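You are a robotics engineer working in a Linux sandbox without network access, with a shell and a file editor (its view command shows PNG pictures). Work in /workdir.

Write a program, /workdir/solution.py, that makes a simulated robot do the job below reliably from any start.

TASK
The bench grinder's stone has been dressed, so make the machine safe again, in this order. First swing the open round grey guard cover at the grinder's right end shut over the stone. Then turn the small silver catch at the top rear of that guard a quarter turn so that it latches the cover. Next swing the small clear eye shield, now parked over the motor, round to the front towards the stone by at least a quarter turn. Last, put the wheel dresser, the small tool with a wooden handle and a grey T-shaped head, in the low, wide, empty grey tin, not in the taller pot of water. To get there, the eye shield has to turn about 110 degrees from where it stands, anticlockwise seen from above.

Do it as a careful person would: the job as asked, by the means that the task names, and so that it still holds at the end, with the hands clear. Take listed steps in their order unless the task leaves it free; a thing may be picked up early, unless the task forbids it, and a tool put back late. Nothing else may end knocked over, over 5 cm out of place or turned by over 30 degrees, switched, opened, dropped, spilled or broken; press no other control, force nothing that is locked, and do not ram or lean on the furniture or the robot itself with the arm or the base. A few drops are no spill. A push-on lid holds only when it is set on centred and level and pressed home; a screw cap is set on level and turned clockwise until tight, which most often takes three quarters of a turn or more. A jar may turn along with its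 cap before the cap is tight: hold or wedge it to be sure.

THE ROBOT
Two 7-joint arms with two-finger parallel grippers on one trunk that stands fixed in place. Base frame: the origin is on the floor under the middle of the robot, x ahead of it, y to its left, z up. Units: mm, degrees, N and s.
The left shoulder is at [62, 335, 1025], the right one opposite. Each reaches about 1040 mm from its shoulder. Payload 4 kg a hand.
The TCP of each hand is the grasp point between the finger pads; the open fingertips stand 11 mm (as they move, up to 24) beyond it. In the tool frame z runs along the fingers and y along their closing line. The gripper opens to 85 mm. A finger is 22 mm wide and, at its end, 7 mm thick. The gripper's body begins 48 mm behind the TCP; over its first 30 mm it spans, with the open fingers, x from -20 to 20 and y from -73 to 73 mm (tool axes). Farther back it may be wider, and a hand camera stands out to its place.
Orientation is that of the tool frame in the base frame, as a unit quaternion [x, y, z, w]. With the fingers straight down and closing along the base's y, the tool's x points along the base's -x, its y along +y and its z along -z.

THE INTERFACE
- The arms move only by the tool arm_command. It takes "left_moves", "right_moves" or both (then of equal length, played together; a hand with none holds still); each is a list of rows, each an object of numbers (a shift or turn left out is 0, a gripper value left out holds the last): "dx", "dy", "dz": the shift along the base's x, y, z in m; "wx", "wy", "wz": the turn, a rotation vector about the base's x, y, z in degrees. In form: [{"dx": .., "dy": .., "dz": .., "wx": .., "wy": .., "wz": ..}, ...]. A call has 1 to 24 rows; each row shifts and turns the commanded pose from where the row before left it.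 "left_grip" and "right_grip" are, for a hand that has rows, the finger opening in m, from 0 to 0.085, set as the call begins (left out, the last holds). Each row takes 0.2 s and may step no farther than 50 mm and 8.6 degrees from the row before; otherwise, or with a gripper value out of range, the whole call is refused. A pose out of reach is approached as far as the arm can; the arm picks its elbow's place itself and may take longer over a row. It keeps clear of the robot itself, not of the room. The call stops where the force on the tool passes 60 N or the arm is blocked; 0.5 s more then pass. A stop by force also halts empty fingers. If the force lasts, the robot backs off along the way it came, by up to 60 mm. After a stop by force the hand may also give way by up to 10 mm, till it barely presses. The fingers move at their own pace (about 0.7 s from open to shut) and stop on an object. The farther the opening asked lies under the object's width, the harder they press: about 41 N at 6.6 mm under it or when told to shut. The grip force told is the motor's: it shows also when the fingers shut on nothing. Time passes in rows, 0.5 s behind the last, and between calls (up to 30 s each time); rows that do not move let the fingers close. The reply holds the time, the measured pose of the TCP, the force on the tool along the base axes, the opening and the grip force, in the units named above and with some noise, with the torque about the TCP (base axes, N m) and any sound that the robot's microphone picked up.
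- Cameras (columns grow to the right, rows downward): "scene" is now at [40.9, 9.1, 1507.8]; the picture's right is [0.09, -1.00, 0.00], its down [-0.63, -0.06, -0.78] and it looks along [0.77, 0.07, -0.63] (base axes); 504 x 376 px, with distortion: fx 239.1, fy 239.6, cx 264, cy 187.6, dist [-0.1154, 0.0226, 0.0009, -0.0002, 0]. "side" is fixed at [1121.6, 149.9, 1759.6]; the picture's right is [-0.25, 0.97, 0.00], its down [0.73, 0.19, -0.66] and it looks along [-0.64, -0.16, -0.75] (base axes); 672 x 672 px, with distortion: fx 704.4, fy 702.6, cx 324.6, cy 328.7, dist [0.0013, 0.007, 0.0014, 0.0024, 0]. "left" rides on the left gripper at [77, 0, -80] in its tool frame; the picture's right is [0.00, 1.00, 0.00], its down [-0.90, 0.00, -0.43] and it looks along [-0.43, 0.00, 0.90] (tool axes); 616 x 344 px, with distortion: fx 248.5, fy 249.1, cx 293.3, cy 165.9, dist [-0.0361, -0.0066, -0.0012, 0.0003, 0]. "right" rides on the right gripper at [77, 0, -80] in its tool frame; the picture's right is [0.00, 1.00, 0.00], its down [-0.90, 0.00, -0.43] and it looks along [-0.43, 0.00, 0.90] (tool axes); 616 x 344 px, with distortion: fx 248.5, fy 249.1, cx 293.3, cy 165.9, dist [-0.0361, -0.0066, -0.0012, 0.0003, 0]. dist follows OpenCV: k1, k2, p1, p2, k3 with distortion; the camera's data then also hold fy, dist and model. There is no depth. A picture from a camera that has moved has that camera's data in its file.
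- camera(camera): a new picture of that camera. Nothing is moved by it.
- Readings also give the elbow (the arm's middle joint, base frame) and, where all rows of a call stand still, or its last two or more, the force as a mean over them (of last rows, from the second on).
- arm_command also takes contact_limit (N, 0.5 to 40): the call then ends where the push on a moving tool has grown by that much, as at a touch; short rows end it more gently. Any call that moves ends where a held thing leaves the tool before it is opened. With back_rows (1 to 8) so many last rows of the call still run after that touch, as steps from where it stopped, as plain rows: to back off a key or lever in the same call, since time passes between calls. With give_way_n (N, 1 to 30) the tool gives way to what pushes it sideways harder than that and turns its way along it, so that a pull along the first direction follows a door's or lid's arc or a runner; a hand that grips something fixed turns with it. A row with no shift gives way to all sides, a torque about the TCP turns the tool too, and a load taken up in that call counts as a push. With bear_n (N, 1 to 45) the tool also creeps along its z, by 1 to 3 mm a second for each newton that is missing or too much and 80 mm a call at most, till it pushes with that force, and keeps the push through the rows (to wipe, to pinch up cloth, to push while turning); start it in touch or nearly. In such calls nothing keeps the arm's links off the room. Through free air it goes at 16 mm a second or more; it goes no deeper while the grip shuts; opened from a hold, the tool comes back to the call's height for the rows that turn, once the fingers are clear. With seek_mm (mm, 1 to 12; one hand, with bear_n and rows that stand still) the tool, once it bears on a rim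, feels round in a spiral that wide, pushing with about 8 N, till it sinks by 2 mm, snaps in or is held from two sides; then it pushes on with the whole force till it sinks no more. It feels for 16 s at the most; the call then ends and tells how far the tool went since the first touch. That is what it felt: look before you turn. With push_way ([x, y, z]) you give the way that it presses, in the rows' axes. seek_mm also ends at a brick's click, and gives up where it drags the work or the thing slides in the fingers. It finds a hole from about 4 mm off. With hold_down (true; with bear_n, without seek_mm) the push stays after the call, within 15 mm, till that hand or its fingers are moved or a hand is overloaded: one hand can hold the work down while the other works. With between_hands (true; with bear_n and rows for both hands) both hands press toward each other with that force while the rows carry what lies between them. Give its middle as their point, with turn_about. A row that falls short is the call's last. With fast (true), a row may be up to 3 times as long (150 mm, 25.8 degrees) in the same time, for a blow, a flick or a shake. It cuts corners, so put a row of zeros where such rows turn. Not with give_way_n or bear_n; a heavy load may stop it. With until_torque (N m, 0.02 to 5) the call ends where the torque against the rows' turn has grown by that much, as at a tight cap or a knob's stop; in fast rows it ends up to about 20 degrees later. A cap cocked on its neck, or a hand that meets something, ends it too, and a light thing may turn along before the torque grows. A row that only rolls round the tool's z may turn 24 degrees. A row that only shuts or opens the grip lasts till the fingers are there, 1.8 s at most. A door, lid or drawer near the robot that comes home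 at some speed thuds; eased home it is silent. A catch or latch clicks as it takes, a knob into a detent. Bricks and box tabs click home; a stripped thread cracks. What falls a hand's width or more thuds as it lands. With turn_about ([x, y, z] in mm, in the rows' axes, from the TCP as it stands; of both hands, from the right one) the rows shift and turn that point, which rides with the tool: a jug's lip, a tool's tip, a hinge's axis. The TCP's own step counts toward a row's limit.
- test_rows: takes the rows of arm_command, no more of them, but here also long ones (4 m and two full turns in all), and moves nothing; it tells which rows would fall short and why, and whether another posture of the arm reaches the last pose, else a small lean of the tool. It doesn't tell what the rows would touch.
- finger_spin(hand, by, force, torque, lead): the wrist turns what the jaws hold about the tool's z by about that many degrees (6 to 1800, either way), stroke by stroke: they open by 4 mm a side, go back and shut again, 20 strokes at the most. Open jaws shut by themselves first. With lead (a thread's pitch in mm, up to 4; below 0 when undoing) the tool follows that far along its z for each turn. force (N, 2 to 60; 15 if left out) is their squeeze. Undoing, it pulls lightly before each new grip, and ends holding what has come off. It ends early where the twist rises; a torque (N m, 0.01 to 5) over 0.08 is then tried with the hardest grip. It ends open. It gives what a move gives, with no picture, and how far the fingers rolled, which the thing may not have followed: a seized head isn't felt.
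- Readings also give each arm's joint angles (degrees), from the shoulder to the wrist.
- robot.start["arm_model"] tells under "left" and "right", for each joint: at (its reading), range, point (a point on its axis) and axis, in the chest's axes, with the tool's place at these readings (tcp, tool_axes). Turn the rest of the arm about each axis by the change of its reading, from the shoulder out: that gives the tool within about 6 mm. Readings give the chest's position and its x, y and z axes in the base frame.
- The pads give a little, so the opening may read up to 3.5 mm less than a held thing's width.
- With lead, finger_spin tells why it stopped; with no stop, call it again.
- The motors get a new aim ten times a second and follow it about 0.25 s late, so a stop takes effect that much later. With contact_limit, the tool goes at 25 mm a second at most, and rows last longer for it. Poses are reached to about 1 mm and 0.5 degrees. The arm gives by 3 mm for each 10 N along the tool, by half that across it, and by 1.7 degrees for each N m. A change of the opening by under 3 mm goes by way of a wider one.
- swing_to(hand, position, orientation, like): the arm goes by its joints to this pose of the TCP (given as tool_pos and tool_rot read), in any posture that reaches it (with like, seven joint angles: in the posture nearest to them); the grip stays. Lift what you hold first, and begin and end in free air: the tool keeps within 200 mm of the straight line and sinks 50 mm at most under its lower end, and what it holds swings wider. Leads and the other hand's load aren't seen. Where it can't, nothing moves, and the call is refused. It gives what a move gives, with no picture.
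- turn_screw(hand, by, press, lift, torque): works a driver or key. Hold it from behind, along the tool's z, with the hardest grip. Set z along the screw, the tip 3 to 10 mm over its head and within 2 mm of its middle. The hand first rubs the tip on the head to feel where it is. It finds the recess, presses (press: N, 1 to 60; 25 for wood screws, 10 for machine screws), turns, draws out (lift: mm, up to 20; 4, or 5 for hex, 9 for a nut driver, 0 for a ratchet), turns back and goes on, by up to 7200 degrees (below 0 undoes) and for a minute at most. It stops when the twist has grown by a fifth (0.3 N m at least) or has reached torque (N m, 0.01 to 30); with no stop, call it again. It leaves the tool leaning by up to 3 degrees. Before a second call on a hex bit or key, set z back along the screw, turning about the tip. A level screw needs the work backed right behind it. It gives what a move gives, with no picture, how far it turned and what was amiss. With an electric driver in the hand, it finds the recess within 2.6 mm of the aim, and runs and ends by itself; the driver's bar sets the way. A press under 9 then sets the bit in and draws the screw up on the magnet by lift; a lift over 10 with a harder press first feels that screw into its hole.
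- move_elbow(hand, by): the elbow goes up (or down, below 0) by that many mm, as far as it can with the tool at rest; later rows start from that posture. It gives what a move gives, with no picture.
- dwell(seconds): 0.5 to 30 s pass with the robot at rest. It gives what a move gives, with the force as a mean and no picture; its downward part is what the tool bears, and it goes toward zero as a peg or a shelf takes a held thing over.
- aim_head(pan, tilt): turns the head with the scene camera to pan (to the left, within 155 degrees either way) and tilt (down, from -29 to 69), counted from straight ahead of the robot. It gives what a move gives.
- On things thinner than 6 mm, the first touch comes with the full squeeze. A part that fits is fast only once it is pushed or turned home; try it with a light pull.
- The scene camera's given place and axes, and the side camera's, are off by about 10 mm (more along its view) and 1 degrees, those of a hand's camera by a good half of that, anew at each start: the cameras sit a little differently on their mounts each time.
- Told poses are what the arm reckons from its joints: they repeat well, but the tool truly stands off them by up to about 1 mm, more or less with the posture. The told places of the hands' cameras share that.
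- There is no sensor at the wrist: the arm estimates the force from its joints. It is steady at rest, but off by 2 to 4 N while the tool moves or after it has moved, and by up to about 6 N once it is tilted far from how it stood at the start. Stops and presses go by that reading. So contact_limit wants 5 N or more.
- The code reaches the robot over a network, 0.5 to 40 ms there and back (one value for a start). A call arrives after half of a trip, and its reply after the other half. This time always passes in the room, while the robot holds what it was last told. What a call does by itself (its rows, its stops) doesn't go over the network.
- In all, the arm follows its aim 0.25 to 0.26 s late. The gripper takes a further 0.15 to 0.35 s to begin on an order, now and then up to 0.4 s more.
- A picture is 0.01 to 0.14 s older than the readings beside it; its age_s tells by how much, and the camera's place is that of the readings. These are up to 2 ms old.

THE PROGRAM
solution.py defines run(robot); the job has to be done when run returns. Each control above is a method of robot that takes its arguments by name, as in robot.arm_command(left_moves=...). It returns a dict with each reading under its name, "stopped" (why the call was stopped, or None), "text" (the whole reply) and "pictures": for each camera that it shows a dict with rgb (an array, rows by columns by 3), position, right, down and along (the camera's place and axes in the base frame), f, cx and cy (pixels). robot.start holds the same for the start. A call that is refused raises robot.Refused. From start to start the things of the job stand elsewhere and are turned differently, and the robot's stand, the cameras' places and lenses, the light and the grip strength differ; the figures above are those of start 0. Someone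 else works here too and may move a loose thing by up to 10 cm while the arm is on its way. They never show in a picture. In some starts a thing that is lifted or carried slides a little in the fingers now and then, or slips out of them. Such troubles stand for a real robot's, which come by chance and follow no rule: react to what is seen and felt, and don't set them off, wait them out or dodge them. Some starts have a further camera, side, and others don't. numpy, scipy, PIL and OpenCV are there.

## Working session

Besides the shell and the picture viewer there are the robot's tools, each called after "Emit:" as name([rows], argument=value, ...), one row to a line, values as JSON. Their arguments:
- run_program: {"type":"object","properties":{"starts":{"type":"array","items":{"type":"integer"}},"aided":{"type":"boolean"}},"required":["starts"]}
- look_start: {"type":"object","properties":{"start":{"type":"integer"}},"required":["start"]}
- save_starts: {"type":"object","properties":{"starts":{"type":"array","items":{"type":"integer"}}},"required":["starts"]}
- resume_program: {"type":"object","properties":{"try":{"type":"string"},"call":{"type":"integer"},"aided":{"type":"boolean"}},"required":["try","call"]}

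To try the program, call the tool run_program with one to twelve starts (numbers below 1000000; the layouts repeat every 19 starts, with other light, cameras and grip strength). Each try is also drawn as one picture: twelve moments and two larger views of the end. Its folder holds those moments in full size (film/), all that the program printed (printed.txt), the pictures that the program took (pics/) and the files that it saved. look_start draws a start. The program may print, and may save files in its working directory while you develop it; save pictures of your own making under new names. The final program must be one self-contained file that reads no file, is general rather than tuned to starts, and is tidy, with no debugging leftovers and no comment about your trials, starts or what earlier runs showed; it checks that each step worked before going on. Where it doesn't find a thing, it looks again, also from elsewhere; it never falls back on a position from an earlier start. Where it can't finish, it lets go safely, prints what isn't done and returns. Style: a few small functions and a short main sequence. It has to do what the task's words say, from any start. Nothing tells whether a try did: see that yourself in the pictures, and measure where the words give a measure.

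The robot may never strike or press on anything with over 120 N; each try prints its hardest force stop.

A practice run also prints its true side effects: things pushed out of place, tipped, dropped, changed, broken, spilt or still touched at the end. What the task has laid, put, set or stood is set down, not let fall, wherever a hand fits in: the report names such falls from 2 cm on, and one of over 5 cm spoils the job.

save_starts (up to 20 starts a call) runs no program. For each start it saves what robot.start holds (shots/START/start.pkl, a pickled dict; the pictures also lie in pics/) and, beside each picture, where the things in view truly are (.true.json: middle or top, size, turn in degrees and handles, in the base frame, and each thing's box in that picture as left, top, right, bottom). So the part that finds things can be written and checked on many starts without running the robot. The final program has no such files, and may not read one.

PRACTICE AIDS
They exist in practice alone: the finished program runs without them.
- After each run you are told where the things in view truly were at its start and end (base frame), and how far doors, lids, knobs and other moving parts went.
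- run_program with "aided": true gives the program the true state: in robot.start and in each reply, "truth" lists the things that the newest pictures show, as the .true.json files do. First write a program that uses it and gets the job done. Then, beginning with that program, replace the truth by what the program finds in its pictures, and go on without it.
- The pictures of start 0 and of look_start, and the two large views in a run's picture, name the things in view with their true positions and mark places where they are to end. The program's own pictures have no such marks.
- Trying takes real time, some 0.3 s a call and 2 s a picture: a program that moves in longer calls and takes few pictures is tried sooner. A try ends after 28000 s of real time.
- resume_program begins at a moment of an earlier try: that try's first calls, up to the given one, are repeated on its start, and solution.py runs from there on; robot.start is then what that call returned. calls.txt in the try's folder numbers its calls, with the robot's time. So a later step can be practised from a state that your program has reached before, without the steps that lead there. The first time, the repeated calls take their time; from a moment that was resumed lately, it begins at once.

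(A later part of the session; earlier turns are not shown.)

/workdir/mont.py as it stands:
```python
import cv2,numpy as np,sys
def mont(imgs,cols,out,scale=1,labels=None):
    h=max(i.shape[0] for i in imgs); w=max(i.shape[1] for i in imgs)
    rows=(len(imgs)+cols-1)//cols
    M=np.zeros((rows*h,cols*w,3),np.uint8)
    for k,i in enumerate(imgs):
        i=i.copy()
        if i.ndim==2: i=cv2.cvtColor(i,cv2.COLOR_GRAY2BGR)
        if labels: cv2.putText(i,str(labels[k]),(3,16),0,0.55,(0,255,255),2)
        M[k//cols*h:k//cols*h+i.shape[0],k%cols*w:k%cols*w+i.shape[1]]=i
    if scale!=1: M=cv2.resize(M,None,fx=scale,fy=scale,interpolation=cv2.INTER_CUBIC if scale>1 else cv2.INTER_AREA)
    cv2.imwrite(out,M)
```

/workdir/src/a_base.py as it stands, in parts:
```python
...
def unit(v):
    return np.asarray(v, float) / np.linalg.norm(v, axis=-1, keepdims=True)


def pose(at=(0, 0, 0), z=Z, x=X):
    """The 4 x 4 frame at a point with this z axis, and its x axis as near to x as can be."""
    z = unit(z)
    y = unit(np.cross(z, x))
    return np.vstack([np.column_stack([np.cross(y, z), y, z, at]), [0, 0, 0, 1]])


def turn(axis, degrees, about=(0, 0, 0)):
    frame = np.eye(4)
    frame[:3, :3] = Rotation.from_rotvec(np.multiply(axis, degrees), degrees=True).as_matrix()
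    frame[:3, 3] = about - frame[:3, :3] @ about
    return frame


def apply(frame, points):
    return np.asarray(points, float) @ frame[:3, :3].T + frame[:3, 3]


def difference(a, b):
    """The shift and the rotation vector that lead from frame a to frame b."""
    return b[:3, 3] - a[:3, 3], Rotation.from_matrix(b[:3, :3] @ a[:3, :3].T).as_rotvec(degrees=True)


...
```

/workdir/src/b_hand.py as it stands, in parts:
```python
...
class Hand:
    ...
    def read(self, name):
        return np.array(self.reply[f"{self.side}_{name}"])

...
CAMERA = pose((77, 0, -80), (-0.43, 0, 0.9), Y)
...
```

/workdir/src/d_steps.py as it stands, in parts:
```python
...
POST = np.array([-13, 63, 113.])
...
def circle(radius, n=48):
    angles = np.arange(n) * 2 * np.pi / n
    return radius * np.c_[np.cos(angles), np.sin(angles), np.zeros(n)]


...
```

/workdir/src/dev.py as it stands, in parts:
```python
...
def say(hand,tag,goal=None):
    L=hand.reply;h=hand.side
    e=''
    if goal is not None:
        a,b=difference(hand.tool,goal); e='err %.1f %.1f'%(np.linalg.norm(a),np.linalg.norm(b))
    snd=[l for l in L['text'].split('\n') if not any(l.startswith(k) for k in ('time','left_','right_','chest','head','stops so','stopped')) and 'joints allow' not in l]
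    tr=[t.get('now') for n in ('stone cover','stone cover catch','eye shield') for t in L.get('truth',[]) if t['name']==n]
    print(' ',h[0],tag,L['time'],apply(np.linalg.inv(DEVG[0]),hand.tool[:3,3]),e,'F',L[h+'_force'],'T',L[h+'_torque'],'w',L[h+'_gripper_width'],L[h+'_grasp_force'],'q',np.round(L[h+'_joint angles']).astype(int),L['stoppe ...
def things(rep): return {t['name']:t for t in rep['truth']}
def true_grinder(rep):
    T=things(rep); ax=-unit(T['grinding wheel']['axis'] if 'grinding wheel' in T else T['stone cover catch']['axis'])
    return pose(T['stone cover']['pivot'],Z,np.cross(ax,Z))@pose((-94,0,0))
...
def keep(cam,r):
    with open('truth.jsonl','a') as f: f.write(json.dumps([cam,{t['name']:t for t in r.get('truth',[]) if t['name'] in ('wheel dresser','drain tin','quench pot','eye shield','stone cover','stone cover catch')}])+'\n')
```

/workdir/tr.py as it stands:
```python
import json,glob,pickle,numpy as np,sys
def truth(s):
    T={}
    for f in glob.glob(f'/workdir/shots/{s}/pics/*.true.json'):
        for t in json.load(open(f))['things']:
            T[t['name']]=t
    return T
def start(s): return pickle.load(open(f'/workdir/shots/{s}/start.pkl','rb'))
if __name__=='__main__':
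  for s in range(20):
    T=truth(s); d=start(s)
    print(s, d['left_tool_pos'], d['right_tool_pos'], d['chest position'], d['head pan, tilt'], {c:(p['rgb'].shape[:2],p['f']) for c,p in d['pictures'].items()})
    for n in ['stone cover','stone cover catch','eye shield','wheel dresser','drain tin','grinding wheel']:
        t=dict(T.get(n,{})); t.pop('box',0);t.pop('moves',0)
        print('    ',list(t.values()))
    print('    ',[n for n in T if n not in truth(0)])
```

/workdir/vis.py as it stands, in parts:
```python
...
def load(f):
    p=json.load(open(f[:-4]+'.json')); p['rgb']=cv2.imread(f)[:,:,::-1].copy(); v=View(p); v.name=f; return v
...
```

```bash
cd /workdir && cat > src/c_eyes.py <<'E'


def nudge(change):
    """The frame of a shift and a rotation vector."""
    return pose(change[:3]) @ turn(change[3:], 1)


class View:
    """A hand camera's picture. Its colours are the logarithms of lightness, red over green and green over blue."""

    def __init__(self, reply, side, mounts):
        picture = self.picture = reply["pictures"][side]
        self.side, self.mounts = side, mounts
        self.told = pose(picture["position"], picture["along"], picture["right"])
        self.lens = np.array([[picture["f"], 0, picture["cx"]], [0, picture["fy"], picture["cy"]], [0, 0, 1]])
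        logs = np.log(cv2.GaussianBlur(picture["rgb"].astype(np.float32), (0, 0), 0.8) + 8)
        self.colours = logs @ np.float32([[1 / 3, 1, 0], [1 / 3, -1, 1], [1 / 3, 0, -1]])
        self.free = np.ones(logs.shape[:2], np.uint8)
        half = reply[f"{side}_gripper_width"] / 2
        for y in (-1, 1):
            finger = [(x, y * out, z) for x in (-14, 14) for out, z in ((half, 26 - half / 4), (half + 11, 26 - half / 4),
                                                                        (42 + 0.75 * half, -30), (half, -30))]
            corners = self.project(apply(self.told @ np.linalg.inv(CAMERA), finger))
            cv2.fillConvexPoly(self.free, cv2.convexHull(corners.astype(np.int32)), 0)
        self.colours[self.free == 0] = np.nan

    @property
    def frame(self):
        return self.told @ self.mounts[self.side]

    def project(self, points):
        local = apply(np.linalg.inv(self.frame), points)
        xy = local[..., :2] / np.maximum(local[..., 2:], 1e-3)
        k1, k2, p1, p2, k3 = self.picture["dist"]
        r = np.minimum(np.sum(xy ** 2, axis=-1, keepdims=True), 4)
        bent = xy * (1 + r * (k1 + r * (k2 + r * k3)) + 2 * np.clip(xy, -2, 2) @ [[p2], [p1]]) + r * (p2, p1)
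        return bent * np.diag(self.lens)[:2] + self.lens[:2, 2]

    def sample(self, pixels):
        """The colours at a table of pixels; NaN outside the picture and on the fingers."""
        return cv2.remap(self.colours, np.clip(pixels, -9, 9999).astype(np.float32), None, cv2.INTER_LINEAR,
                         borderValue=(np.nan,) * 3)

    def features(self):
        """Rays in the camera's frame to the picture's landmarks, and their descriptors."""
        sift = cv2.SIFT_create(contrastThreshold=0.02, enable_precise_upscale=True)
        keys, descriptors = sift.detectAndCompute(cv2.cvtColor(self.picture["rgb"], cv2.COLOR_RGB2GRAY), self.free)
        flat = cv2.undistortPoints(np.array([[key.pt] for key in keys]), self.lens, np.array(self.picture["dist"]))[:, 0]
        return unit(np.c_[flat, np.ones(len(flat))]), descriptors


class Eyes:
    """The hands' cameras, and how they truly sit on their mounts."""

    def __init__(self, robot):
        self.robot, self.mounts = robot, {side: np.eye(4) for side in SIDES}
        self.views, self.matches, self.errors = [], [], np.zeros(12)
        self.learn([View(robot.start, side, self.mounts) for side in SIDES])

    def look(self, side):
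        reply = self.robot.camera(camera=side)
        keep(side, reply)  # DEV
        return View(reply, side, self.mounts)

    def learn(self, views):
        """Correct the mounts so that the rays to the same landmark meet."""
        for view in views:
            rays, descriptors = view.features()
            for k, (earlier, its_rays, its_descriptors) in enumerate(self.views):
                if np.linalg.norm(difference(earlier.told, view.told)[0]) > 30:
                    self.matches += [(len(self.views), k, rays[a.queryIdx], its_rays[a.trainIdx])
                                     for a, b in cv2.BFMatcher().knnMatch(descriptors, its_descriptors, k=2)
                                     if a.distance < 0.75 * b.distance]
            self.views.append((view, rays, descriptors))
        if len(self.views) < 4:
            return
        first, second, rays, its_rays = map(np.array, zip(*self.matches))

        def misses(errors):
            self.mounts.update(zip(SIDES, map(nudge, errors.reshape(2, 6) * MOUNT_ERROR)))
            frames = np.array([view.frame for view, _, _ in self.views])
            a = np.einsum("nij,nj->ni", frames[first, :3, :3], rays)
            b = np.einsum("nij,nj->ni", frames[second, :3, :3], its_rays)
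            base = frames[second, :3, 3] - frames[first, :3, 3]
            return 800 * np.sum(np.cross(base, a) * b, 1) / np.linalg.norm(np.c_[np.cross(base, a), np.cross(base, b)], axis=1)

        for gate in (50, 14, 5, 2.5):
            good = abs(misses(self.errors)) < gate
            self.errors = least_squares(lambda e: np.r_[misses(e)[good], e], self.errors, loss="soft_l1", f_scale=gate / 4).x
        misses(self.errors)
        self.good = good  # DEV


SIDES = "right", "left"
MOUNT_ERROR = 5, 5, 7, 0.6, 0.6, 0.6
E
cat > off.py <<'E'
"""offline loader: exec the sources and load a run's pictures"""
import json,glob,re,sys,builtins,time,os
for f in ('a_base','b_hand','c_eyes','c_models','d_steps','dev'):
    if os.path.exists(f'/workdir/src/{f}.py'): exec(compile(open(f'/workdir/src/{f}.py').read(),f,'exec'))
print=builtins.print
from mont import mont
import tr
def reply(f,w):
    side=f[:-4].split('_')[-1]
    p=json.load(open(f[:-4]+'.json')); p['rgb']=cv2.imread(f)[:,:,::-1].copy()
    return side,{'pictures':{side:p},side+'_gripper_width':w}
class Run:
    def __init__(s,d):
        s.d=d; s.n=int(d.split('start')[-1])
        s.start=tr.start(s.n%19); s.start['pictures']={c:reply(f'{d}/pics/000_{c}.png',85)[1]['pictures'][c] for c in SIDES}
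        s.files=[f for f in sorted(glob.glob(d+'/pics/*.png')) if '/000_' not in f]
        L=[json.loads(l) for l in open(d+'/truth.jsonl')]
        s.truth=[l[1] for l in L]
        if len(L[0])>2: s.w=[l[2] for l in L]
        else:
            w={'r':85,'l':85,'s':0}; s.w=[]
            for l in open(d+'/log.txt'):
                m=re.match(r'  ([rl]) .* w ([-\d.]+) ',l)
                if m: w[m[1]]=float(m[2])
                if l.startswith('  look'): s.w.append(w[l[7]])
        T={}
        for t in s.truth[::-1]: T.update(t)
        s.T=T; s.G=true_grinder({'truth':T.values()})
        s.eyes=Eyes(s)
    def view(s,k):
        side,r=reply(s.files[k],s.w[k]); v=View(r,side,s.eyes.mounts); v.truth=s.truth[k]; return v
def runs(p): return [d for d in sorted(glob.glob(f'/workdir/runs/{p}*'),key=lambda d:(d.split('/')[-1][:3],int(d.split('start')[-1])))]
def draw(v,*P):
    im=v.picture['rgb'][:,:,::-1].copy(); im[v.free==0,0]=160
    for p,c in zip(P,[(0,255,0),(0,0,255),(255,255,0),(255,0,255)]):
        for q in v.project(p): cv2.circle(im,tuple(np.clip(q*16,-9999,99999).astype(int)),8,c,-1,cv2.LINE_AA,4)
    return im
def err(F,T):
    a,b=difference(np.eye(4),np.linalg.inv(T)@F); return np.r_[a,b]
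E
cat > t1.py <<'E'
from off import *
ims=[]
for d in runs('006'):
    r=Run(d); t=time.time()
    for ks in ((0,1),(2,3,4),(5,6,7,8,9)):
        r.eyes.learn([r.view(k) for k in ks]); print(r.n,[r.files[k][-8] for k in ks],len(r.eyes.matches),r.eyes.good.sum(),(r.eyes.errors.reshape(2,6)*MOUNT_ERROR*[1,1,1,10,10,10]).ravel(),'%.1f'%(time.time()-t))
    if r.n in (6,11): ims+=[draw(r.view(k)) for k in (2,5,10,11,12,16)]
mont(ims,3,'v/a.png',.7)
E
python t1.py
```

```text
6 ['i', 'i'] 598 282 [ 2.1  0.8 -2.9 -2.9 -1.5 -5.1  5.6  4.1  7.3 -3.2  0.4  0.3] 0.3
6 ['i', 'i', 'i'] 1529 598 [-2.3 -1.1 -7.5 -3.8 -0.1 -4.2 -2.9  4.6  5.5 -3.   2.6  1.7] 1.0
6 ['l', 'i', 'i', 'i', 'i'] 5463 3261 [ -2.8  -3.4 -11.5  -5.2  -0.4  -2.3  -2.7   1.6  -0.5  -6.3   2.6   3.6] 2.6
7 ['i', 'i'] 350 154 [-0.9 -3.1  4.6 -6.6  0.9  5.7 -1.9 -1.3 -3.  -3.9 -7.  -2.9] 0.3
7 ['l', 'i', 'i'] 1251 583 [ 0.1 -3.3  6.6 -6.5  2.   9.2 -1.   2.9  0.7 -2.2 -8.6  1.6] 0.9
7 ['i', 'l', 'l', 'i', 'i'] 4695 2728 [  0.9  -1.1   7.6  -5.5   1.2   5.    2.5   2.6   1.7  -3.1 -10.6  -1.4] 2.5
11 ['i', 'i'] 314 139 [ -1.2  -6.5 -10.4   6.    5.1   1.3   4.   -1.2   5.2  11.    7.8  -0.1] 0.4
11 ['l', 'i', 'i'] 1180 583 [ -0.4  -5.6 -11.4   7.3   3.9  -0.4   8.5  -2.5   7.7   7.6   2.7   1.3] 1.0
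11 ['i', 'i', 'i', 'i', 'i'] 4100 2644 [ -0.3  -5.5 -12.1   7.4   3.6   0.3   9.1  -4.1   6.4   5.5   2.1   1.7] 2.3
12 ['i', 'i'] 565 250 [-0.7 -2.6  0.5 -2.9 -1.4 -1.6 -2.4 -0.6  1.3  1.7  1.5  1.4] 0.4
12 ['i', 'i', 'i'] 1866 943 [-0.9 -3.1 -1.  -3.  -2.1 -3.1 -0.6 -1.5  0.5  1.8  0.3 -0.2] 1.1
12 ['l', 'i', 'i', 'i', 'i'] 6166 3882 [ 0.1 -1.9  1.6 -2.4 -2.  -0.7 -1.2 -0.7  0.9  1.6  1.7  1.6] 3.1
13 ['i', 'i'] 384 236 [-4.9  1.4  5.3  3.8 -2.2 -3.4 -0.8 -1.8  0.9  4.7  4.4  1.3] 0.3
13 ['i', 'i', 'i'] 971 488 [-5.8 -2.4  3.3 -0.  -2.5 -1.6 -4.5 -1.9  3.   2.5  2.7  3.4] 0.8
13 ['l', 'i', 'i', 'l', 'l'] 4455 3016 [ -5.1  -1.9   2.5   1.   -2.7  -1.1 -10.7  -1.9   2.8   1.1   7.    4. ] 2.1
14 ['i', 'i'] 398 175 [ 2.6 -2.2 -4.7 -6.2  5.9  2.1 -3.5 -0.4  0.  -1.   4.6  0.3] 0.4
14 ['i', 'i', 'i'] 1281 572 [ 4.8 -2.7  0.4 -7.6  4.7 -0.4 -2.8  0.4  8.7 -0.7  4.1 -1.7] 1.1
14 ['l', 'i', 'i', 'i', 'i'] 4437 2517 [ 4.7 -1.2 -1.  -6.1  4.2  0.7 -5.3 -1.   4.4 -1.5  4.4 -2.4] 2.7
```

View /workdir/v/a.png

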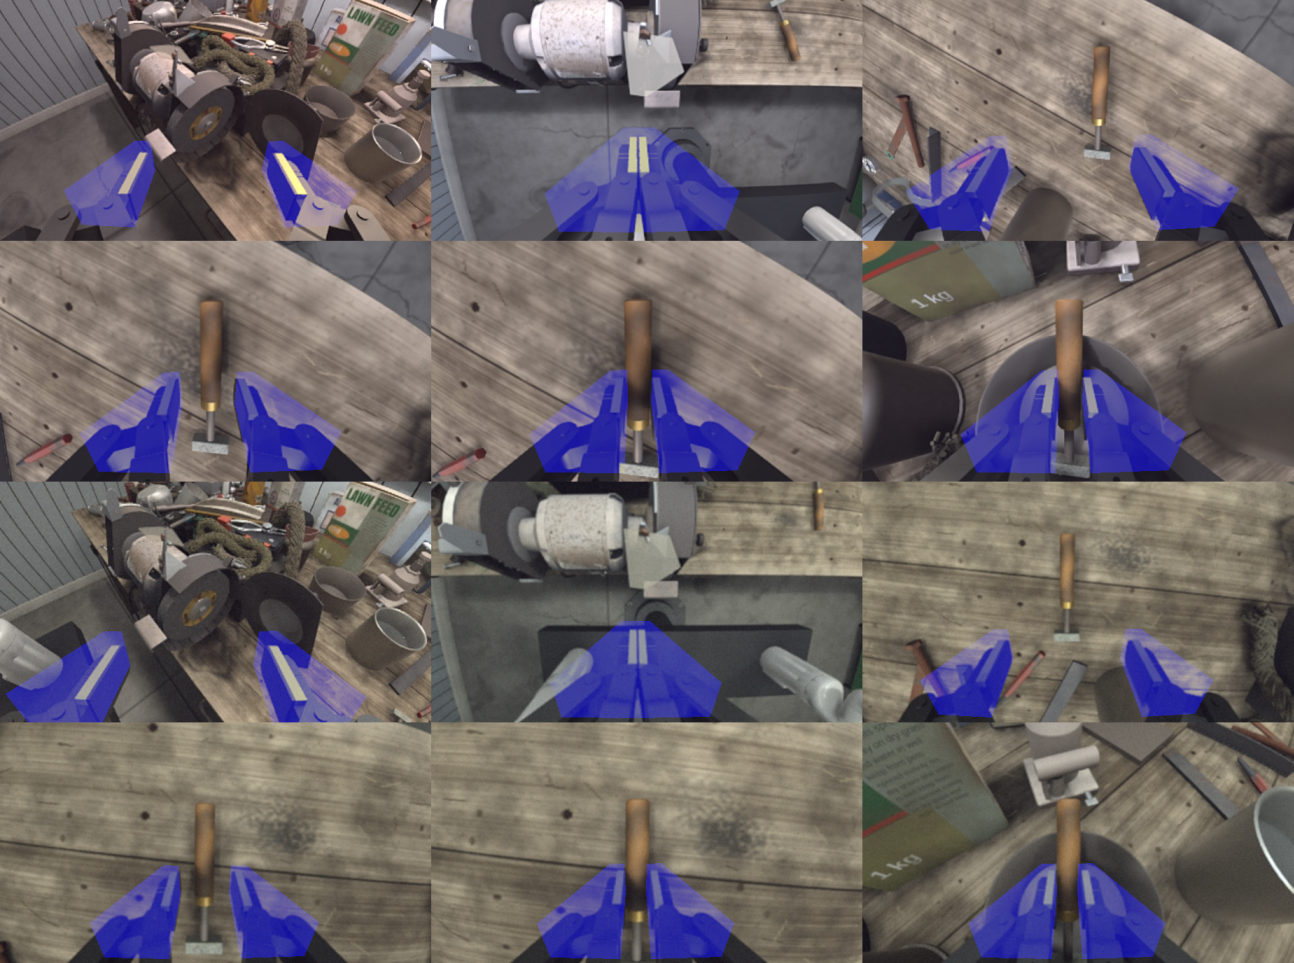

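```bash
cd /workdir && python - <<'E'
s=open('src/c_eyes.py').read()
old=s[s.index("        for y in (-1, 1):"):s.index("            corners =")]
s=s.replace(old,"""        outline = (half, 25 - half / 4), (half + 10, 25 - half / 4), (55 + 0.55 * half, -55), (0.7 * half, -55)
        for sign in (-1, 1):
            finger = [(x, sign * y, z) for x in (-14, 13) for y, z in outline]
""")
open('src/c_eyes.py','w').write(s)
E
cat > t2.py <<'E'
from off import *
import pickle
# ortho pictures of label / dresser / tin in the three colour channels
def ortho(v,F,hx,hy,px):
    xs=np.arange(-hx,hx,px);ys=np.arange(-hy,hy,px)
    P=np.stack([*np.meshgrid(xs,ys),np.zeros((len(ys),len(xs)))],-1)
    c=v.sample(v.project(apply(F,P))); c=c-np.nanmedian(c,(0,1))
    return np.vstack([np.clip(np.nan_to_num(128+c[...,i]*g),0,255).astype(np.uint8) for i,g in enumerate((100,300,200))])
A=[];E={}
for d in runs('006'):
    r=Run(d); r.eyes.learn([r.view(k) for k in range(10)]); E[d]=r.eyes.errors
    t=r.T['wheel dresser'];D=pose(t['centre'])@turn(Z,t['yaw'])
    A.append(np.hstack([ortho(r.view(4),r.G@pose(13.5*Y,Y,X),90,90,1.5),ortho(r.view(6),D@turn(Z,90),45,90,1.5),ortho(r.view(8),pose(np.r_[r.T['drain tin']['centre'][:2],922]),90,90,1.5),ortho(r.view(8),pose(np.r_[r.T['quench pot']['centre'][:2],960]),90,90,1.5),ortho(r.view(5),r.G@pose(POST+(-30,0,0)),60,60,1)]))
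pickle.dump(E,open('cal.pkl','wb'))
mont(A,3,'v/a.png',1)
E
python t2.py
```

```text
(no output)
```

View /workdir/v/a.png

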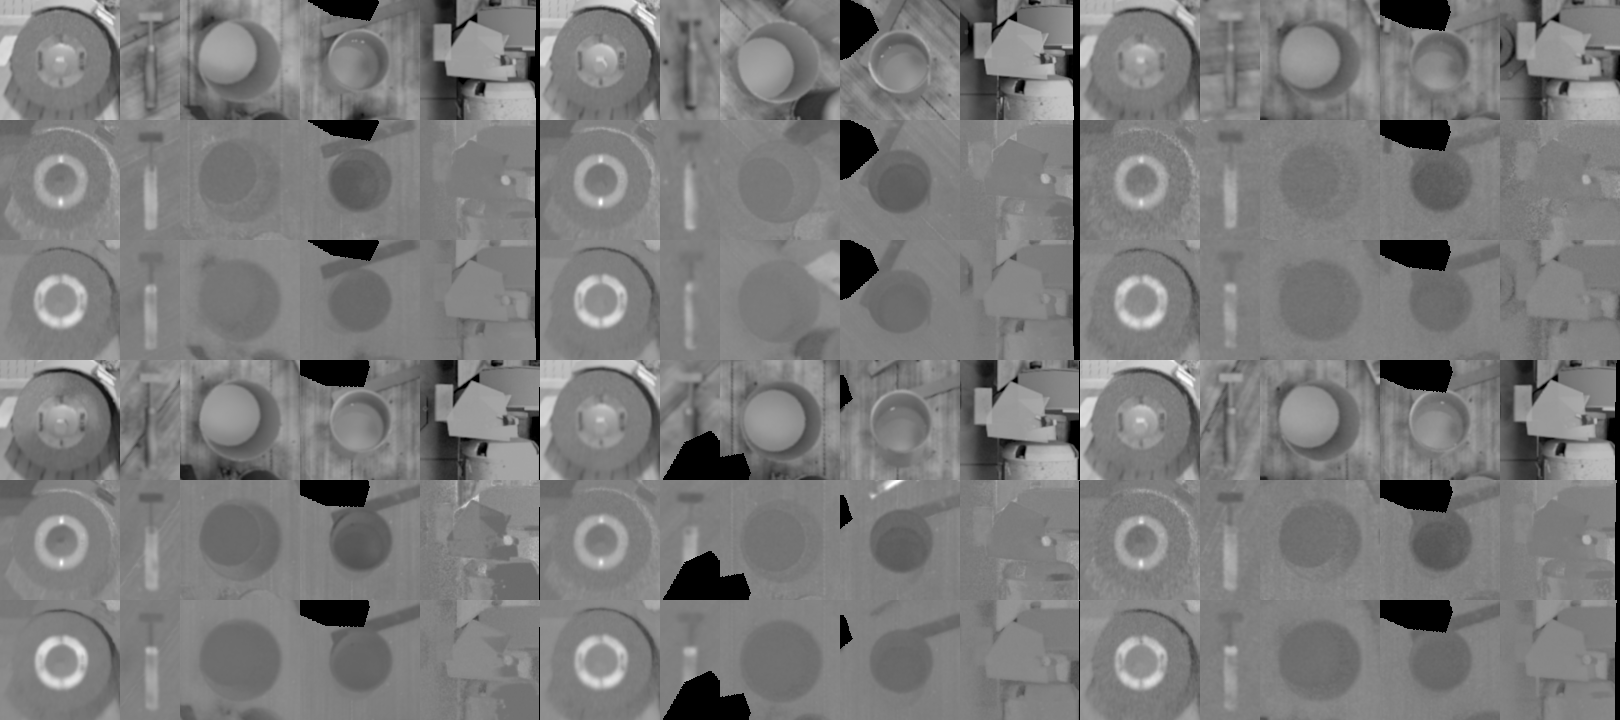

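```bash
cd /workdir && cat > src/c_models.py <<'E'


def circle(radius, n=48):
    angles = np.arange(n) * 2 * np.pi / n
    return radius * np.c_[np.cos(angles), np.sin(angles), np.zeros(n)]


def grid(*axes):
    return np.stack(np.meshgrid(*axes), -1).reshape(-1, len(axes)).astype(float)


def within(values, low, high):
    """1 between the bounds and 0 outside, with soft edges."""
    return np.clip(0.5 + np.minimum(values - low, high - values) / 5, 0, 1)


def placed(frames, points):
    return points @ frames[:, :3, :3].transpose(0, 2, 1) + frames[:, None, :3, 3]


def pattern(points, hues):
    """A matcher for a thing with these hues at these points. For each frame it gives the match and the share in view."""
    def match(view, frames):
        seen = view.sample(view.project(placed(frames, points)))[..., 1:]
        shown = ~np.isnan(seen)
        a, b = (np.where(shown, c, 0) for c in (seen, hues))
        a, b = (shown * (c - c.sum(1, keepdims=True) / (shown.sum(1, keepdims=True) + 1e-9)) for c in (a, b))
        return 2 * np.sum(a * b, (1, 2)) / np.sum(a * a + b * b + 1e-9, (1, 2)), shown.mean((1, 2))
    return match


def outline(*lines):
    """A matcher for a thing with edges along these lines of points."""
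    starts, ends = np.concatenate([line[:-1] for line in lines]), np.concatenate([line[1:] for line in lines])

    def match(view, frames):
        a, b = view.project(placed(frames, starts)), view.project(placed(frames, ends))
        along = 1.5 * unit(b - a + 1e-9)
        across, along = (np.square(view.sample((a + b) / 2 + step) - view.sample((a + b) / 2 - step)) @ [1, 4, 4]
                         for step in (along[..., ::-1] * [1, -1], along))
        shown = ~np.isnan(across + along)
        return np.nansum((across - along) / (across + along + 0.02), 1) / (shown.sum(1) + 1e-9), shown.mean(1)
    return match


def rate(views, match, frames, share=1):
    """How well the views show the thing in each frame, up to 1; less if they show under that share of it."""
    batches = np.array_split(np.array(frames), len(frames) // 2000 + 1)
    scores, shares = np.concatenate([[match(view, batch) for view in views] for batch in batches], 2).swapaxes(0, 1)
    return np.sum(scores * shares, 0) / np.maximum(shares.sum(0), share)


def locate(views, match, frames, freedoms, share=1):
    """The best of the frames, refined along the given ones of its own x, y, z, roll, pitch, yaw; and its rating."""
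    best = frames[np.argmax(rate(views, match, frames, share))]
    moves = grid(*[(0, -1, 1) if k in freedoms else (0,) for k in range(6)])
    for size in (4, 2, 1, 0.5, 0.25):
        steps = np.array([nudge(size * move) for move in moves])
        for _ in range(8):
            scores = rate(views, match, best @ steps, share)
            best = best @ steps[np.argmax(scores)]
            if np.argmax(scores) == 0:
                break
    return best, scores.max()


def spread(origin, xs, ys, zs=(0,), yaws=(0,)):
    """Frames at all these places and headings in the origin's frame."""
    places = grid(xs, ys, zs, yaws)
    frames = np.tile(np.eye(4), (len(places), 1, 1))
    frames[:, :3, :3] = Rotation.from_euler("z", places[:, 3:], degrees=True).as_matrix()
    frames[:, :3, 3] = places[:, :3]
    return origin @ frames


def label_pattern(radii, n):
    """The yellow paper ring on the stone's face, in the grinder's frame."""
    points = np.concatenate([circle(radius, n) for radius in radii])
    return pattern(points[:, [0, 2, 1]] + 13.5 * Y, np.outer(within(np.repeat(radii, n), 24, 40), (0.22, 0.45)))


def dresser_pattern(xs, ys):
    """Handle, brass ferrule, shank and head, in the dresser's frame, whose x points to the head."""
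    x, y, _ = grid(xs, ys, [0]).T
    parts = ((-71, 12, 8.5, (0.24, 0.28)), (12, 21, 7, (0.1, 0.45)), (21, 59, 3.5, (-0.08, -0.1)), (59, 71, 18, (-0.12, -0.11)))
    return pattern(grid(xs, ys, [0]), sum(np.outer(within(x, a, b) * within(y, -r, r), hue) for a, b, r, hue in parts))


ROUGH_LABEL, LABEL = label_pattern((12, 32, 52), 10), label_pattern(np.arange(32, 50, 2), 48)
ROUGH_DRESSER = dresser_pattern((-85, -60, -35, -10, 15, 40, 65, 85), (-24, -14, 0, 14, 24))
DRESSER = dresser_pattern(range(-84, 85, 4), range(-21, 22, 3))
TIN = outline(circle(60) + 62 * Z, circle(53) + 4 * Z)
RIM = outline(circle(60) + 62 * Z)
POT = outline(circle(47) + 100 * Z)
E
sed -i '/^def circle/,/^def cover_paths/{/^def cover_paths/!d}' src/d_steps.py
cat > t3.py <<'E'
from off import *
import pickle
E=pickle.load(open('cal.pkl','rb'))
np.set_printoptions(precision=1)
for d in runs('006'):
    r=Run(d)
    for k in (0,1):
        t=time.time(); v=[r.view(k)]
        F=spread(np.eye(4),range(250,850,8),range(-500,650,8),(920,980,1040),(-45,0,45))
        sc=rate(v,ROUGH_LABEL,F); far=np.linalg.norm(v[0].project(F[:,:3,3])-v[0].project(r.G[:3,3]),axis=1)>25
        g,s=locate(v,ROUGH_LABEL,F[[sc.argmax()]],(0,1,2,5)); g2,s2=locate(v,LABEL,[g],(0,1,2,5))
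        print(r.n,k,'%.2f other %.2f -> %.2f'%(sc[~far].max(initial=0),sc[far].max(),s),err(g,r.G),'%.2f'%s2,err(g2,r.G),'%.1fs'%(time.time()-t))
    r.eyes.mounts.update(zip(SIDES,map(nudge,E[d].reshape(2,6)*MOUNT_ERROR)))
    for ks in ((2,3,4),(0,1,2,3,4)):
        g,s=locate([r.view(k) for k in ks],LABEL,[r.G@nudge(np.array([2,2,2,0,0,3.]))],(0,1,2,5)); print('   fine %.2f'%s,err(g,r.G))
E
python t3.py
```

```text
6 0 0.91 other 0.37 -> 0.92 [ 3.6 -2.7  1.2  0.   0.   4.8] 0.85 [ 4.4  0.7 -2.8  0.   0.   0. ] 0.6s
6 1 0.85 other 0.29 -> 0.87 [7.2 2.  0.5 0.  0.  1.5] 0.77 [  1.5 -15.1   6.    0.    0.    0.5] 0.6s
   fine 0.84 [-0.5 -0.7 -0.8  0.   0.  -0.2]
   fine 0.82 [-0.8 -1.2  0.2  0.   0.   0. ]
7 0 0.00 other 0.38 -> 0.47 [165.5 230.2  69.5   0.    0.   94.3] 0.21 [156.8 222.3  77.8   0.    0.   98.5] 0.6s
7 1 0.83 other 0.42 -> 0.90 [ 0.1 -6.1  6.8  0.   0.   2. ] 0.85 [ 0.6 -8.3  9.5  0.   0.   0.5] 0.6s
   fine 0.86 [-0.  -1.7  0.5  0.   0.  -0. ]
   fine 0.85 [ 0.2 -1.5 -0.2  0.   0.   0. ]
11 0 0.61 other 0.42 -> 0.67 [ 0.7 -3.9 -9.8  0.   0.   2.8] 0.49 [ 0.1 -5.7 -7.5  0.   0.   1.5] 0.6s
11 1 0.90 other 0.32 -> 0.92 [ -5.  -31.2   2.5   0.    0.   11.7] 0.82 [ -5.3 -22.2  -4.2   0.    0.    2.5] 0.6s
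   fine 0.84 [ 1.3 -0.8 -1.   0.   0.  -0.2]
   fine 0.83 [ 1.2 -0.8 -0.8  0.   0.   0. ]
12 0 0.95 other 0.38 -> 0.97 [-1.8 -8.8 10.8  0.   0.   0.7] 0.89 [ 0.3 -6.3  5.8  0.   0.   0.2] 0.6s
12 1 0.94 other 0.38 -> 0.96 [ 3.3 -5.2  3.2  0.   0.   2.8] 0.87 [ 2.3 -5.2  1.8  0.   0.   0.3] 0.6s
   fine 0.89 [ 1.2  0.  -2.2  0.   0.  -0.5]
   fine 0.89 [ 1.4 -0.3 -1.8  0.   0.  -0.2]
13 0 0.88 other 0.37 -> 0.91 [  1.8 -13.2   5.2   0.    0.    2.3] 0.83 [  0.5 -16.    6.8   0.    0.   -1. ] 0.6s
13 1 0.83 other 0.28 -> 0.84 [  0.6 -22.8   6.    0.    0.    3.5] 0.74 [ -2.4 -28.9   7.8   0.    0.   -0.5] 0.6s
   fine 0.82 [ 0.3  0.8 -2.5  0.   0.  -0.5]
   fine 0.80 [ 0.   0.3 -1.5  0.   0.  -0.5]
14 0 0.90 other 0.42 -> 0.90 [-6.3  5.   3.   0.   0.   0.2] 0.84 [-7.3  1.5  6.5  0.   0.   0.5] 0.6s
14 1 0.85 other 0.29 -> 0.85 [-7.1  4.5  4.8  0.   0.   0.3] 0.77 [-9.3 -1.7  7.8  0.   0.  -0.7] 0.6s
   fine 0.83 [ 0.5  0.3 -3.   0.   0.  -0.5]
   fine 0.81 [ 0.5  0.3 -3.   0.   0.  -0.5]
```

```bash
cd /workdir && cat > t4.py <<'E'
from off import *
np.set_printoptions(precision=1)
for d in runs('006'):
    r=Run(d); self=r.eyes; self.learn([r.view(k) for k in (0,1,2,3,4,6,7,8,9)])
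    first, second, rays, its_rays = (np.array(x)[self.good] for x in zip(*self.matches))
    V=[r.view(k) for k in (2,3,4)]
    def report(tag):
        g,s=locate(V,LABEL,[r.G],(0,1,2,5)); print(r.n,tag,'%.2f'%s,err(g,r.G)[[0,1,2,5]],end=' | ')
    def geo(errors):
        self.mounts.update(zip(SIDES, map(nudge, errors[:12].reshape(2, 6) * MOUNT_ERROR)))
        frames = np.array([view.frame for view, _, _ in self.views])
        a = np.einsum("nij,nj->ni", frames[first, :3, :3], rays)
        b = np.einsum("nij,nj->ni", frames[second, :3, :3], its_rays)
        return frames[first,:3,3],a,frames[second,:3,3],b
    p,a,q,b=geo(self.errors); n=np.cross(a,b); t=np.sum(np.cross(q-p,b)*n,1)/np.sum(n*n,1); z=(p+t[:,None]*a)[:,2]
    zb=np.median(z[abs(z-860)<8]); report('epi bench %.1f'%zb)
    def res(e):
        p,a,q,b=geo(e); base=q-p
        r1=800 * np.sum(np.cross(base, a) * b, 1) / np.linalg.norm(np.c_[np.cross(base, a), np.cross(base, b)], axis=1)
        hit=p+a*((e[12]-p[:,2])/a[:,2])[:,None]
        r2=560*np.sum(np.cross(unit(hit-q),b)*unit(np.cross(base,b)),1)
        return np.r_[r1,r2]
    e=np.r_[self.errors,zb]
    for gate in (5,2.5,2.5):
        good=abs(res(e))<gate
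        e=least_squares(lambda e:np.r_[res(e)[good],e[:12]],e,loss='soft_l1',f_scale=gate/4).x
    res(e); report('plane %.1f n=%d'%(e[12],good[len(first):].sum())); print((e[:6]-self.errors[:6])*MOUNT_ERROR)
    out=[]
    for R in (38,39,40,41,42):
        radii=np.arange(32,50,2); points = np.concatenate([circle(radius, 48) for radius in radii])
        M=pattern(points[:, [0, 2, 1]] + 13.5 * Y, np.outer(within(np.repeat(radii, 48), 24, R), (0.22, 0.45)))
        g,s=locate(V,M,[r.G],(0,1,2,5)); out.append('%d %.3f %s'%(R,s,err(g,r.G)[:3]))
    print('   ',*out)
E
python t4.py
```

```text
6 epi bench 860.3 0.84 [-0.5 -0.5 -1.2 -0.2] | 6 plane 860.4 n=2307 0.84 [-0.5 -0.5 -1.  -0.2] | [ 0.  -0.2 -0.7 -0.   0.   0. ]
    38 0.812 [-1.  -1.5  0.8] 39 0.833 [-0.8 -1.  -0.2] 40 0.844 [-0.5 -0.5 -1. ] 41 0.840 [-0.2 -0.2 -1.5] 42 0.825 [-0.   0.2 -2.2]
7 epi bench 859.9 0.86 [ 0.  -1.3 -0.2  0. ] | 7 plane 859.8 n=1769 0.86 [-0.3 -1.5 -0.2  0. ] | [-0.3  0.2 -0.1  0.   0.  -0. ]
    38 0.837 [-0.8 -2.5  1.5] 39 0.853 [-0.5 -2.   0.8] 40 0.858 [-0.3 -1.5 -0.2] 41 0.849 [ 0. -1. -1.] 42 0.827 [ 0.2 -0.5 -1.8]
11 epi bench 858.7 0.84 [ 1.2 -0.5 -1.2 -0.2] | 11 plane 858.7 n=1673 0.84 [ 1.2 -0.5 -1.2 -0.3] | [-0.1  0.  -0.1  0.   0.  -0. ]
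    38 0.805 [ 0.8 -1.3  0. ] 39 0.826 [ 1.  -0.8 -0.8] 40 0.836 [ 1.2 -0.5 -1.2] 41 0.833 [ 1.5  0.  -2. ] 42 0.819 [ 1.5  0.5 -3. ]
12 epi bench 858.9 0.90 [ 1.3  0.2 -2.8 -0.5] | 12 plane 858.9 n=2566 0.89 [ 1.5 -0.2 -1.8 -0.3] | [ 0.7 -0.1 -0.7  0.  -0.1 -0. ]
    38 0.861 [ 1.1 -0.8 -0.8] 39 0.884 [ 1.3 -0.6 -1.2] 40 0.893 [ 1.5 -0.2 -1.8] 41 0.888 [ 1.8  0.5 -3. ] 42 0.869 [ 2.2  1.  -4. ]
13 epi bench 858.2 0.82 [ 0.2  0.7 -2.5 -0.5] | 13 plane 858.2 n=2174 0.82 [ 0.5  1.  -2.2 -0.5] | [ 0.3 -0.6 -0.1 -0.  -0.   0. ]
    38 0.783 [ 0.   0.  -0.8] 39 0.807 [ 0.3  0.5 -1.5] 40 0.822 [ 0.5  1.  -2.2] 41 0.824 [ 0.8  1.2 -2.8] 42 0.816 [ 1.   1.8 -3.5]
14 epi bench 858.4 0.83 [ 0.8  0.2 -2.8 -0.5] | 14 plane 858.4 n=1603 0.83 [ 1.   0.2 -3.  -0.3] | [ 0.4  0.2 -0.   0.  -0.   0. ]
    38 0.796 [ 0.2 -1.  -1. ] 39 0.818 [ 0.7 -0.3 -2.2] 40 0.829 [ 1.   0.2 -3. ] 41 0.827 [ 1.3  0.7 -3.8] 42 0.813 [ 1.2  1.2 -4.8]
```

```bash
cd /workdir && sed -i 's/, 24, 40), (0.22/, 24, 39), (0.22/' src/c_models.py && cat > t5.py <<'E'
from off import *
import pickle
E=pickle.load(open('cal.pkl','rb'))
np.set_printoptions(precision=1)
def TD(t): return pose(t['centre'])@turn(Z,t['yaw'])@turn(Y,t['tilt'])
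for d in runs('006'):
    r=Run(d)
    r.eyes.mounts.update(zip(SIDES,map(nudge,E[d].reshape(2,6)*MOUNT_ERROR)))
    B=r.G@pose(-115*Z); D=TD(r.T['wheel dresser'])
    def go(tag,ks,rough,fine,F,true,free,dist=30):
        t=time.time(); v=[r.view(k) for k in ks]; sc=rate(v,rough,F); far=np.linalg.norm(F[:,:3,3]-true[:3,3],axis=1)>dist
        if tag=='dresser': far|=F[:,:3,0]@true[:3,0]<0
        g,s=locate(v,fine,F[[sc.argmax()]],free); g2,s2=locate(v,fine,F[far][[sc[far].argmax()]],free)
        print(r.n,tag,ks,'%.2f other %.2f -> %.2f other %.2f'%(sc[~far].max(initial=0),sc[far].max(),s,s2),err(g,true)[[0,1,2,5]],err(g2,true)[[0,1,5]],'%.1fs'%(time.time()-t))
    go('dresser',(6,7),ROUGH_DRESSER,DRESSER,spread(B,range(-100,300,7),range(-720,-60,7),[9],range(0,360,10)),D,(0,1,2,5),50)
    F=spread(B,range(150,500,3),range(-400,50,3))
    for ks in ((8,9),(8,)):
        go('tin',ks,TIN,TIN,F,pose(np.r_[r.T['drain tin']['centre'][:2],860]),(0,1))
    go('pot',(8,9),POT,POT,F,pose(np.r_[r.T['quench pot']['centre'][:2],860]),(0,1))
E
python t5.py
```

```text
6 dresser (6, 7) 0.80 other 0.67 -> 0.84 other 0.75 [ 0.1  0.3  1.5 -0.3] [-51.1   0.5 179.8] 3.0s
6 tin (8, 9) 0.64 other 0.33 -> 0.65 other 0.33 [-2.5  0.2  0.   0. ] [ -41.5 -149.2    0. ] 0.7s
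6 tin (8,) 0.68 other 0.34 -> 0.69 other 0.36 [-2.5  0.5  0.   0. ] [ -33.8 -156.5    0. ] 0.3s
6 pot (8, 9) 0.71 other 0.50 -> 0.75 other 0.51 [-1.8 -0.2  0.   0. ] [132. 289.   0.] 0.4s
7 dresser (6, 7) 0.80 other 0.74 -> 0.75 other 0.67 [ 2.4 -1.4 -1.5  0. ] [-49.8  -1.3 179.5] 2.8s
7 tin (8, 9) 0.57 other 0.30 -> 0.62 other 0.32 [ -3.3   3.4   0.  -45. ] [-205.2  -36.5  -45. ] 0.7s
7 tin (8,) 0.61 other 0.34 -> 0.64 other 0.35 [ -3.5   4.    0.  -45. ] [-218.7  -45.4  -45. ] 0.3s
7 pot (8, 9) 0.67 other 0.52 -> 0.74 other 0.53 [ -2.3   2.7   0.  -45. ] [292.9 112.6 -45. ] 0.4s
11 dresser (6, 7) 0.78 other 0.65 -> 0.80 other 0.70 [ 2.5 -0.3 -0.5 -0.3] [-48.8   0.  179.5] 2.9s
11 tin (8, 9) 0.65 other 0.27 -> 0.66 other 0.28 [0.5 0.  0.  0. ] [ -78.5 -155.8    0. ] 0.7s
11 tin (8,) 0.70 other 0.30 -> 0.71 other 0.31 [ 0.5 -0.2  0.   0. ] [ -79.5 -157.8    0. ] 0.3s
11 pot (8, 9) 0.52 other 0.54 -> 0.56 other 0.56 [133.5 287.8   0.    0. ] [133.5 287.8   0. ] 0.4s
12 dresser (6, 7) 0.75 other 0.59 -> 0.81 other 0.67 [-1.3  1.2  2.  -0.8] [-52.3   2.  179.2] 3.0s
12 tin (8, 9) 0.64 other 0.33 -> 0.66 other 0.34 [ 0.2 -2.8  0.   0. ] [ -72.8 -159.5    0. ] 0.6s
12 tin (8,) 0.73 other 0.36 -> 0.76 other 0.38 [-0.2  0.2  0.   0. ] [ -77.2 -176.     0. ] 0.3s
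12 pot (8, 9) 0.70 other 0.51 -> 0.70 other 0.52 [ 0.5 -1.5  0.   0. ] [134.2 287.    0. ] 0.4s
13 dresser (6, 7) 0.83 other 0.80 -> 0.82 other 0.73 [-1.   1.4  3.8  1. ] [ -48.    -4.6 -174.5] 2.8s
13 tin (8, 9) 0.66 other 0.25 -> 0.70 other 0.27 [0.2 1.  0.  0. ] [ -59.5 -169.5    0. ] 0.7s
13 tin (8,) 0.66 other 0.25 -> 0.71 other 0.27 [0.2 1.  0.  0. ] [ -68.  -198.2    0. ] 0.3s
13 pot (8, 9) 0.65 other 0.52 -> 0.67 other 0.54 [0.2 0.2 0.  0. ] [135.  290.5   0. ] 0.4s
14 dresser (6, 7) 0.75 other 0.59 -> 0.77 other 0.63 [-0.4 -0.7  0.5 -0.3] [-50.8  -0.8 180. ] 2.9s
14 tin (8, 9) 0.70 other 0.31 -> 0.70 other 0.31 [ 0.  -0.5  0.   0. ] [ -80.2 -140.     0. ] 0.7s
14 tin (8,) 0.77 other 0.32 -> 0.77 other 0.32 [ 0.  -0.2  0.   0. ] [ -83. -157.    0.] 0.3s
14 pot (8, 9) 0.65 other 0.48 -> 0.72 other 0.50 [-0.8 -0.8  0.   0. ] [130.8 286.    0. ] 0.4s
```

```bash
cd /workdir && cat > t6.py <<'E'
from off import *
from scipy.spatial import cKDTree
np.set_printoptions(precision=1)
ims=[]
for d in runs('006'):
    r=Run(d); self=r.eyes; V=[r.view(k) for k in (2,3,4)]; print(r.n,end=' ')
    for ks in ((0,1,2,3,4),(6,7),(8,9)):
        self.learn([r.view(k) for k in ks]); g,s=locate(V,LABEL,[r.G],(0,1,2,5)); print(err(g,r.G)[[0,1,2,5]],end=' ')
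    print()
    first, second, rays, its_rays = (np.array(x)[self.good] for x in zip(*self.matches))
    frames = np.array([view.frame for view, _, _ in self.views])
    a = np.einsum("nij,nj->ni", frames[first, :3, :3], rays); b = np.einsum("nij,nj->ni", frames[second, :3, :3], its_rays); p,q=frames[first,:3,3],frames[second,:3,3]
    n=np.cross(a,b); t=np.sum(np.cross(q-p,b)*n,1)/np.sum(n*n,1); P=(p+t[:,None]*a)[(np.linalg.norm(n,axis=1)>.12)&(t>100)]
    P=np.unique(P.round(),axis=0); P=P[cKDTree(P).query(P,4)[0][:,3]<25]
    P=apply(np.linalg.inv(r.G),P); P[:,2]+=115; P=P[P[:,2].argsort()]
    im=np.zeros((450,560,3),np.uint8); f=lambda p:(int(180-p[1]/2),int(380-p[0]/2))
    for x in P: cv2.circle(im,f(x),2,(70,70,70) if x[2]<20 else cv2.applyColorMap(np.uint8([[min(255,x[2]*.85)]]),cv2.COLORMAP_JET)[0,0].tolist(),-1)
    for nme,R in (('drain tin',30),('quench pot',24)): cv2.circle(im,f(apply(np.linalg.inv(r.G),r.T[nme]['centre'])),R,(255,255,255),1)
    cv2.rectangle(im,f((91,0)),f((-91,310)),(255,255,255),1)
    ims.append(im)
mont(ims,3,'v/a.png',1)
E
python t6.py
```

```text
6 [-0.5 -1.2 -0.8  0. ] [-0.8 -1.  -0.2 -0.2] [-0.8 -1.  -0.2 -0.2] 
7 [-1.5 -0.5  1.5 -0.7] [-0.5 -2.   1.5 -0.2] [-0.5 -2.   1.  -0.3] 
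11 [ 1.  -0.5 -1.  -0.3] [ 1.  -1.  -0.5 -0.5] [ 1.1 -1.1 -0.8 -0.3] 
12 [ 0.   0.2 -0.5 -0.5] [ 1.  -0.2 -1.2 -0.5] [ 1.  -0.5 -1.5 -0.5] 
13 [-0.5  0.7 -2.  -0.7] [-0.   0.5 -2.  -0.5] [-0.   0.5 -2.  -0.7] 
14 [ 1.  -0.  -1.8 -0.5] [ 0.5 -0.  -1.5 -0.5] [ 0.5 -0.  -2.5 -0.7] 
```

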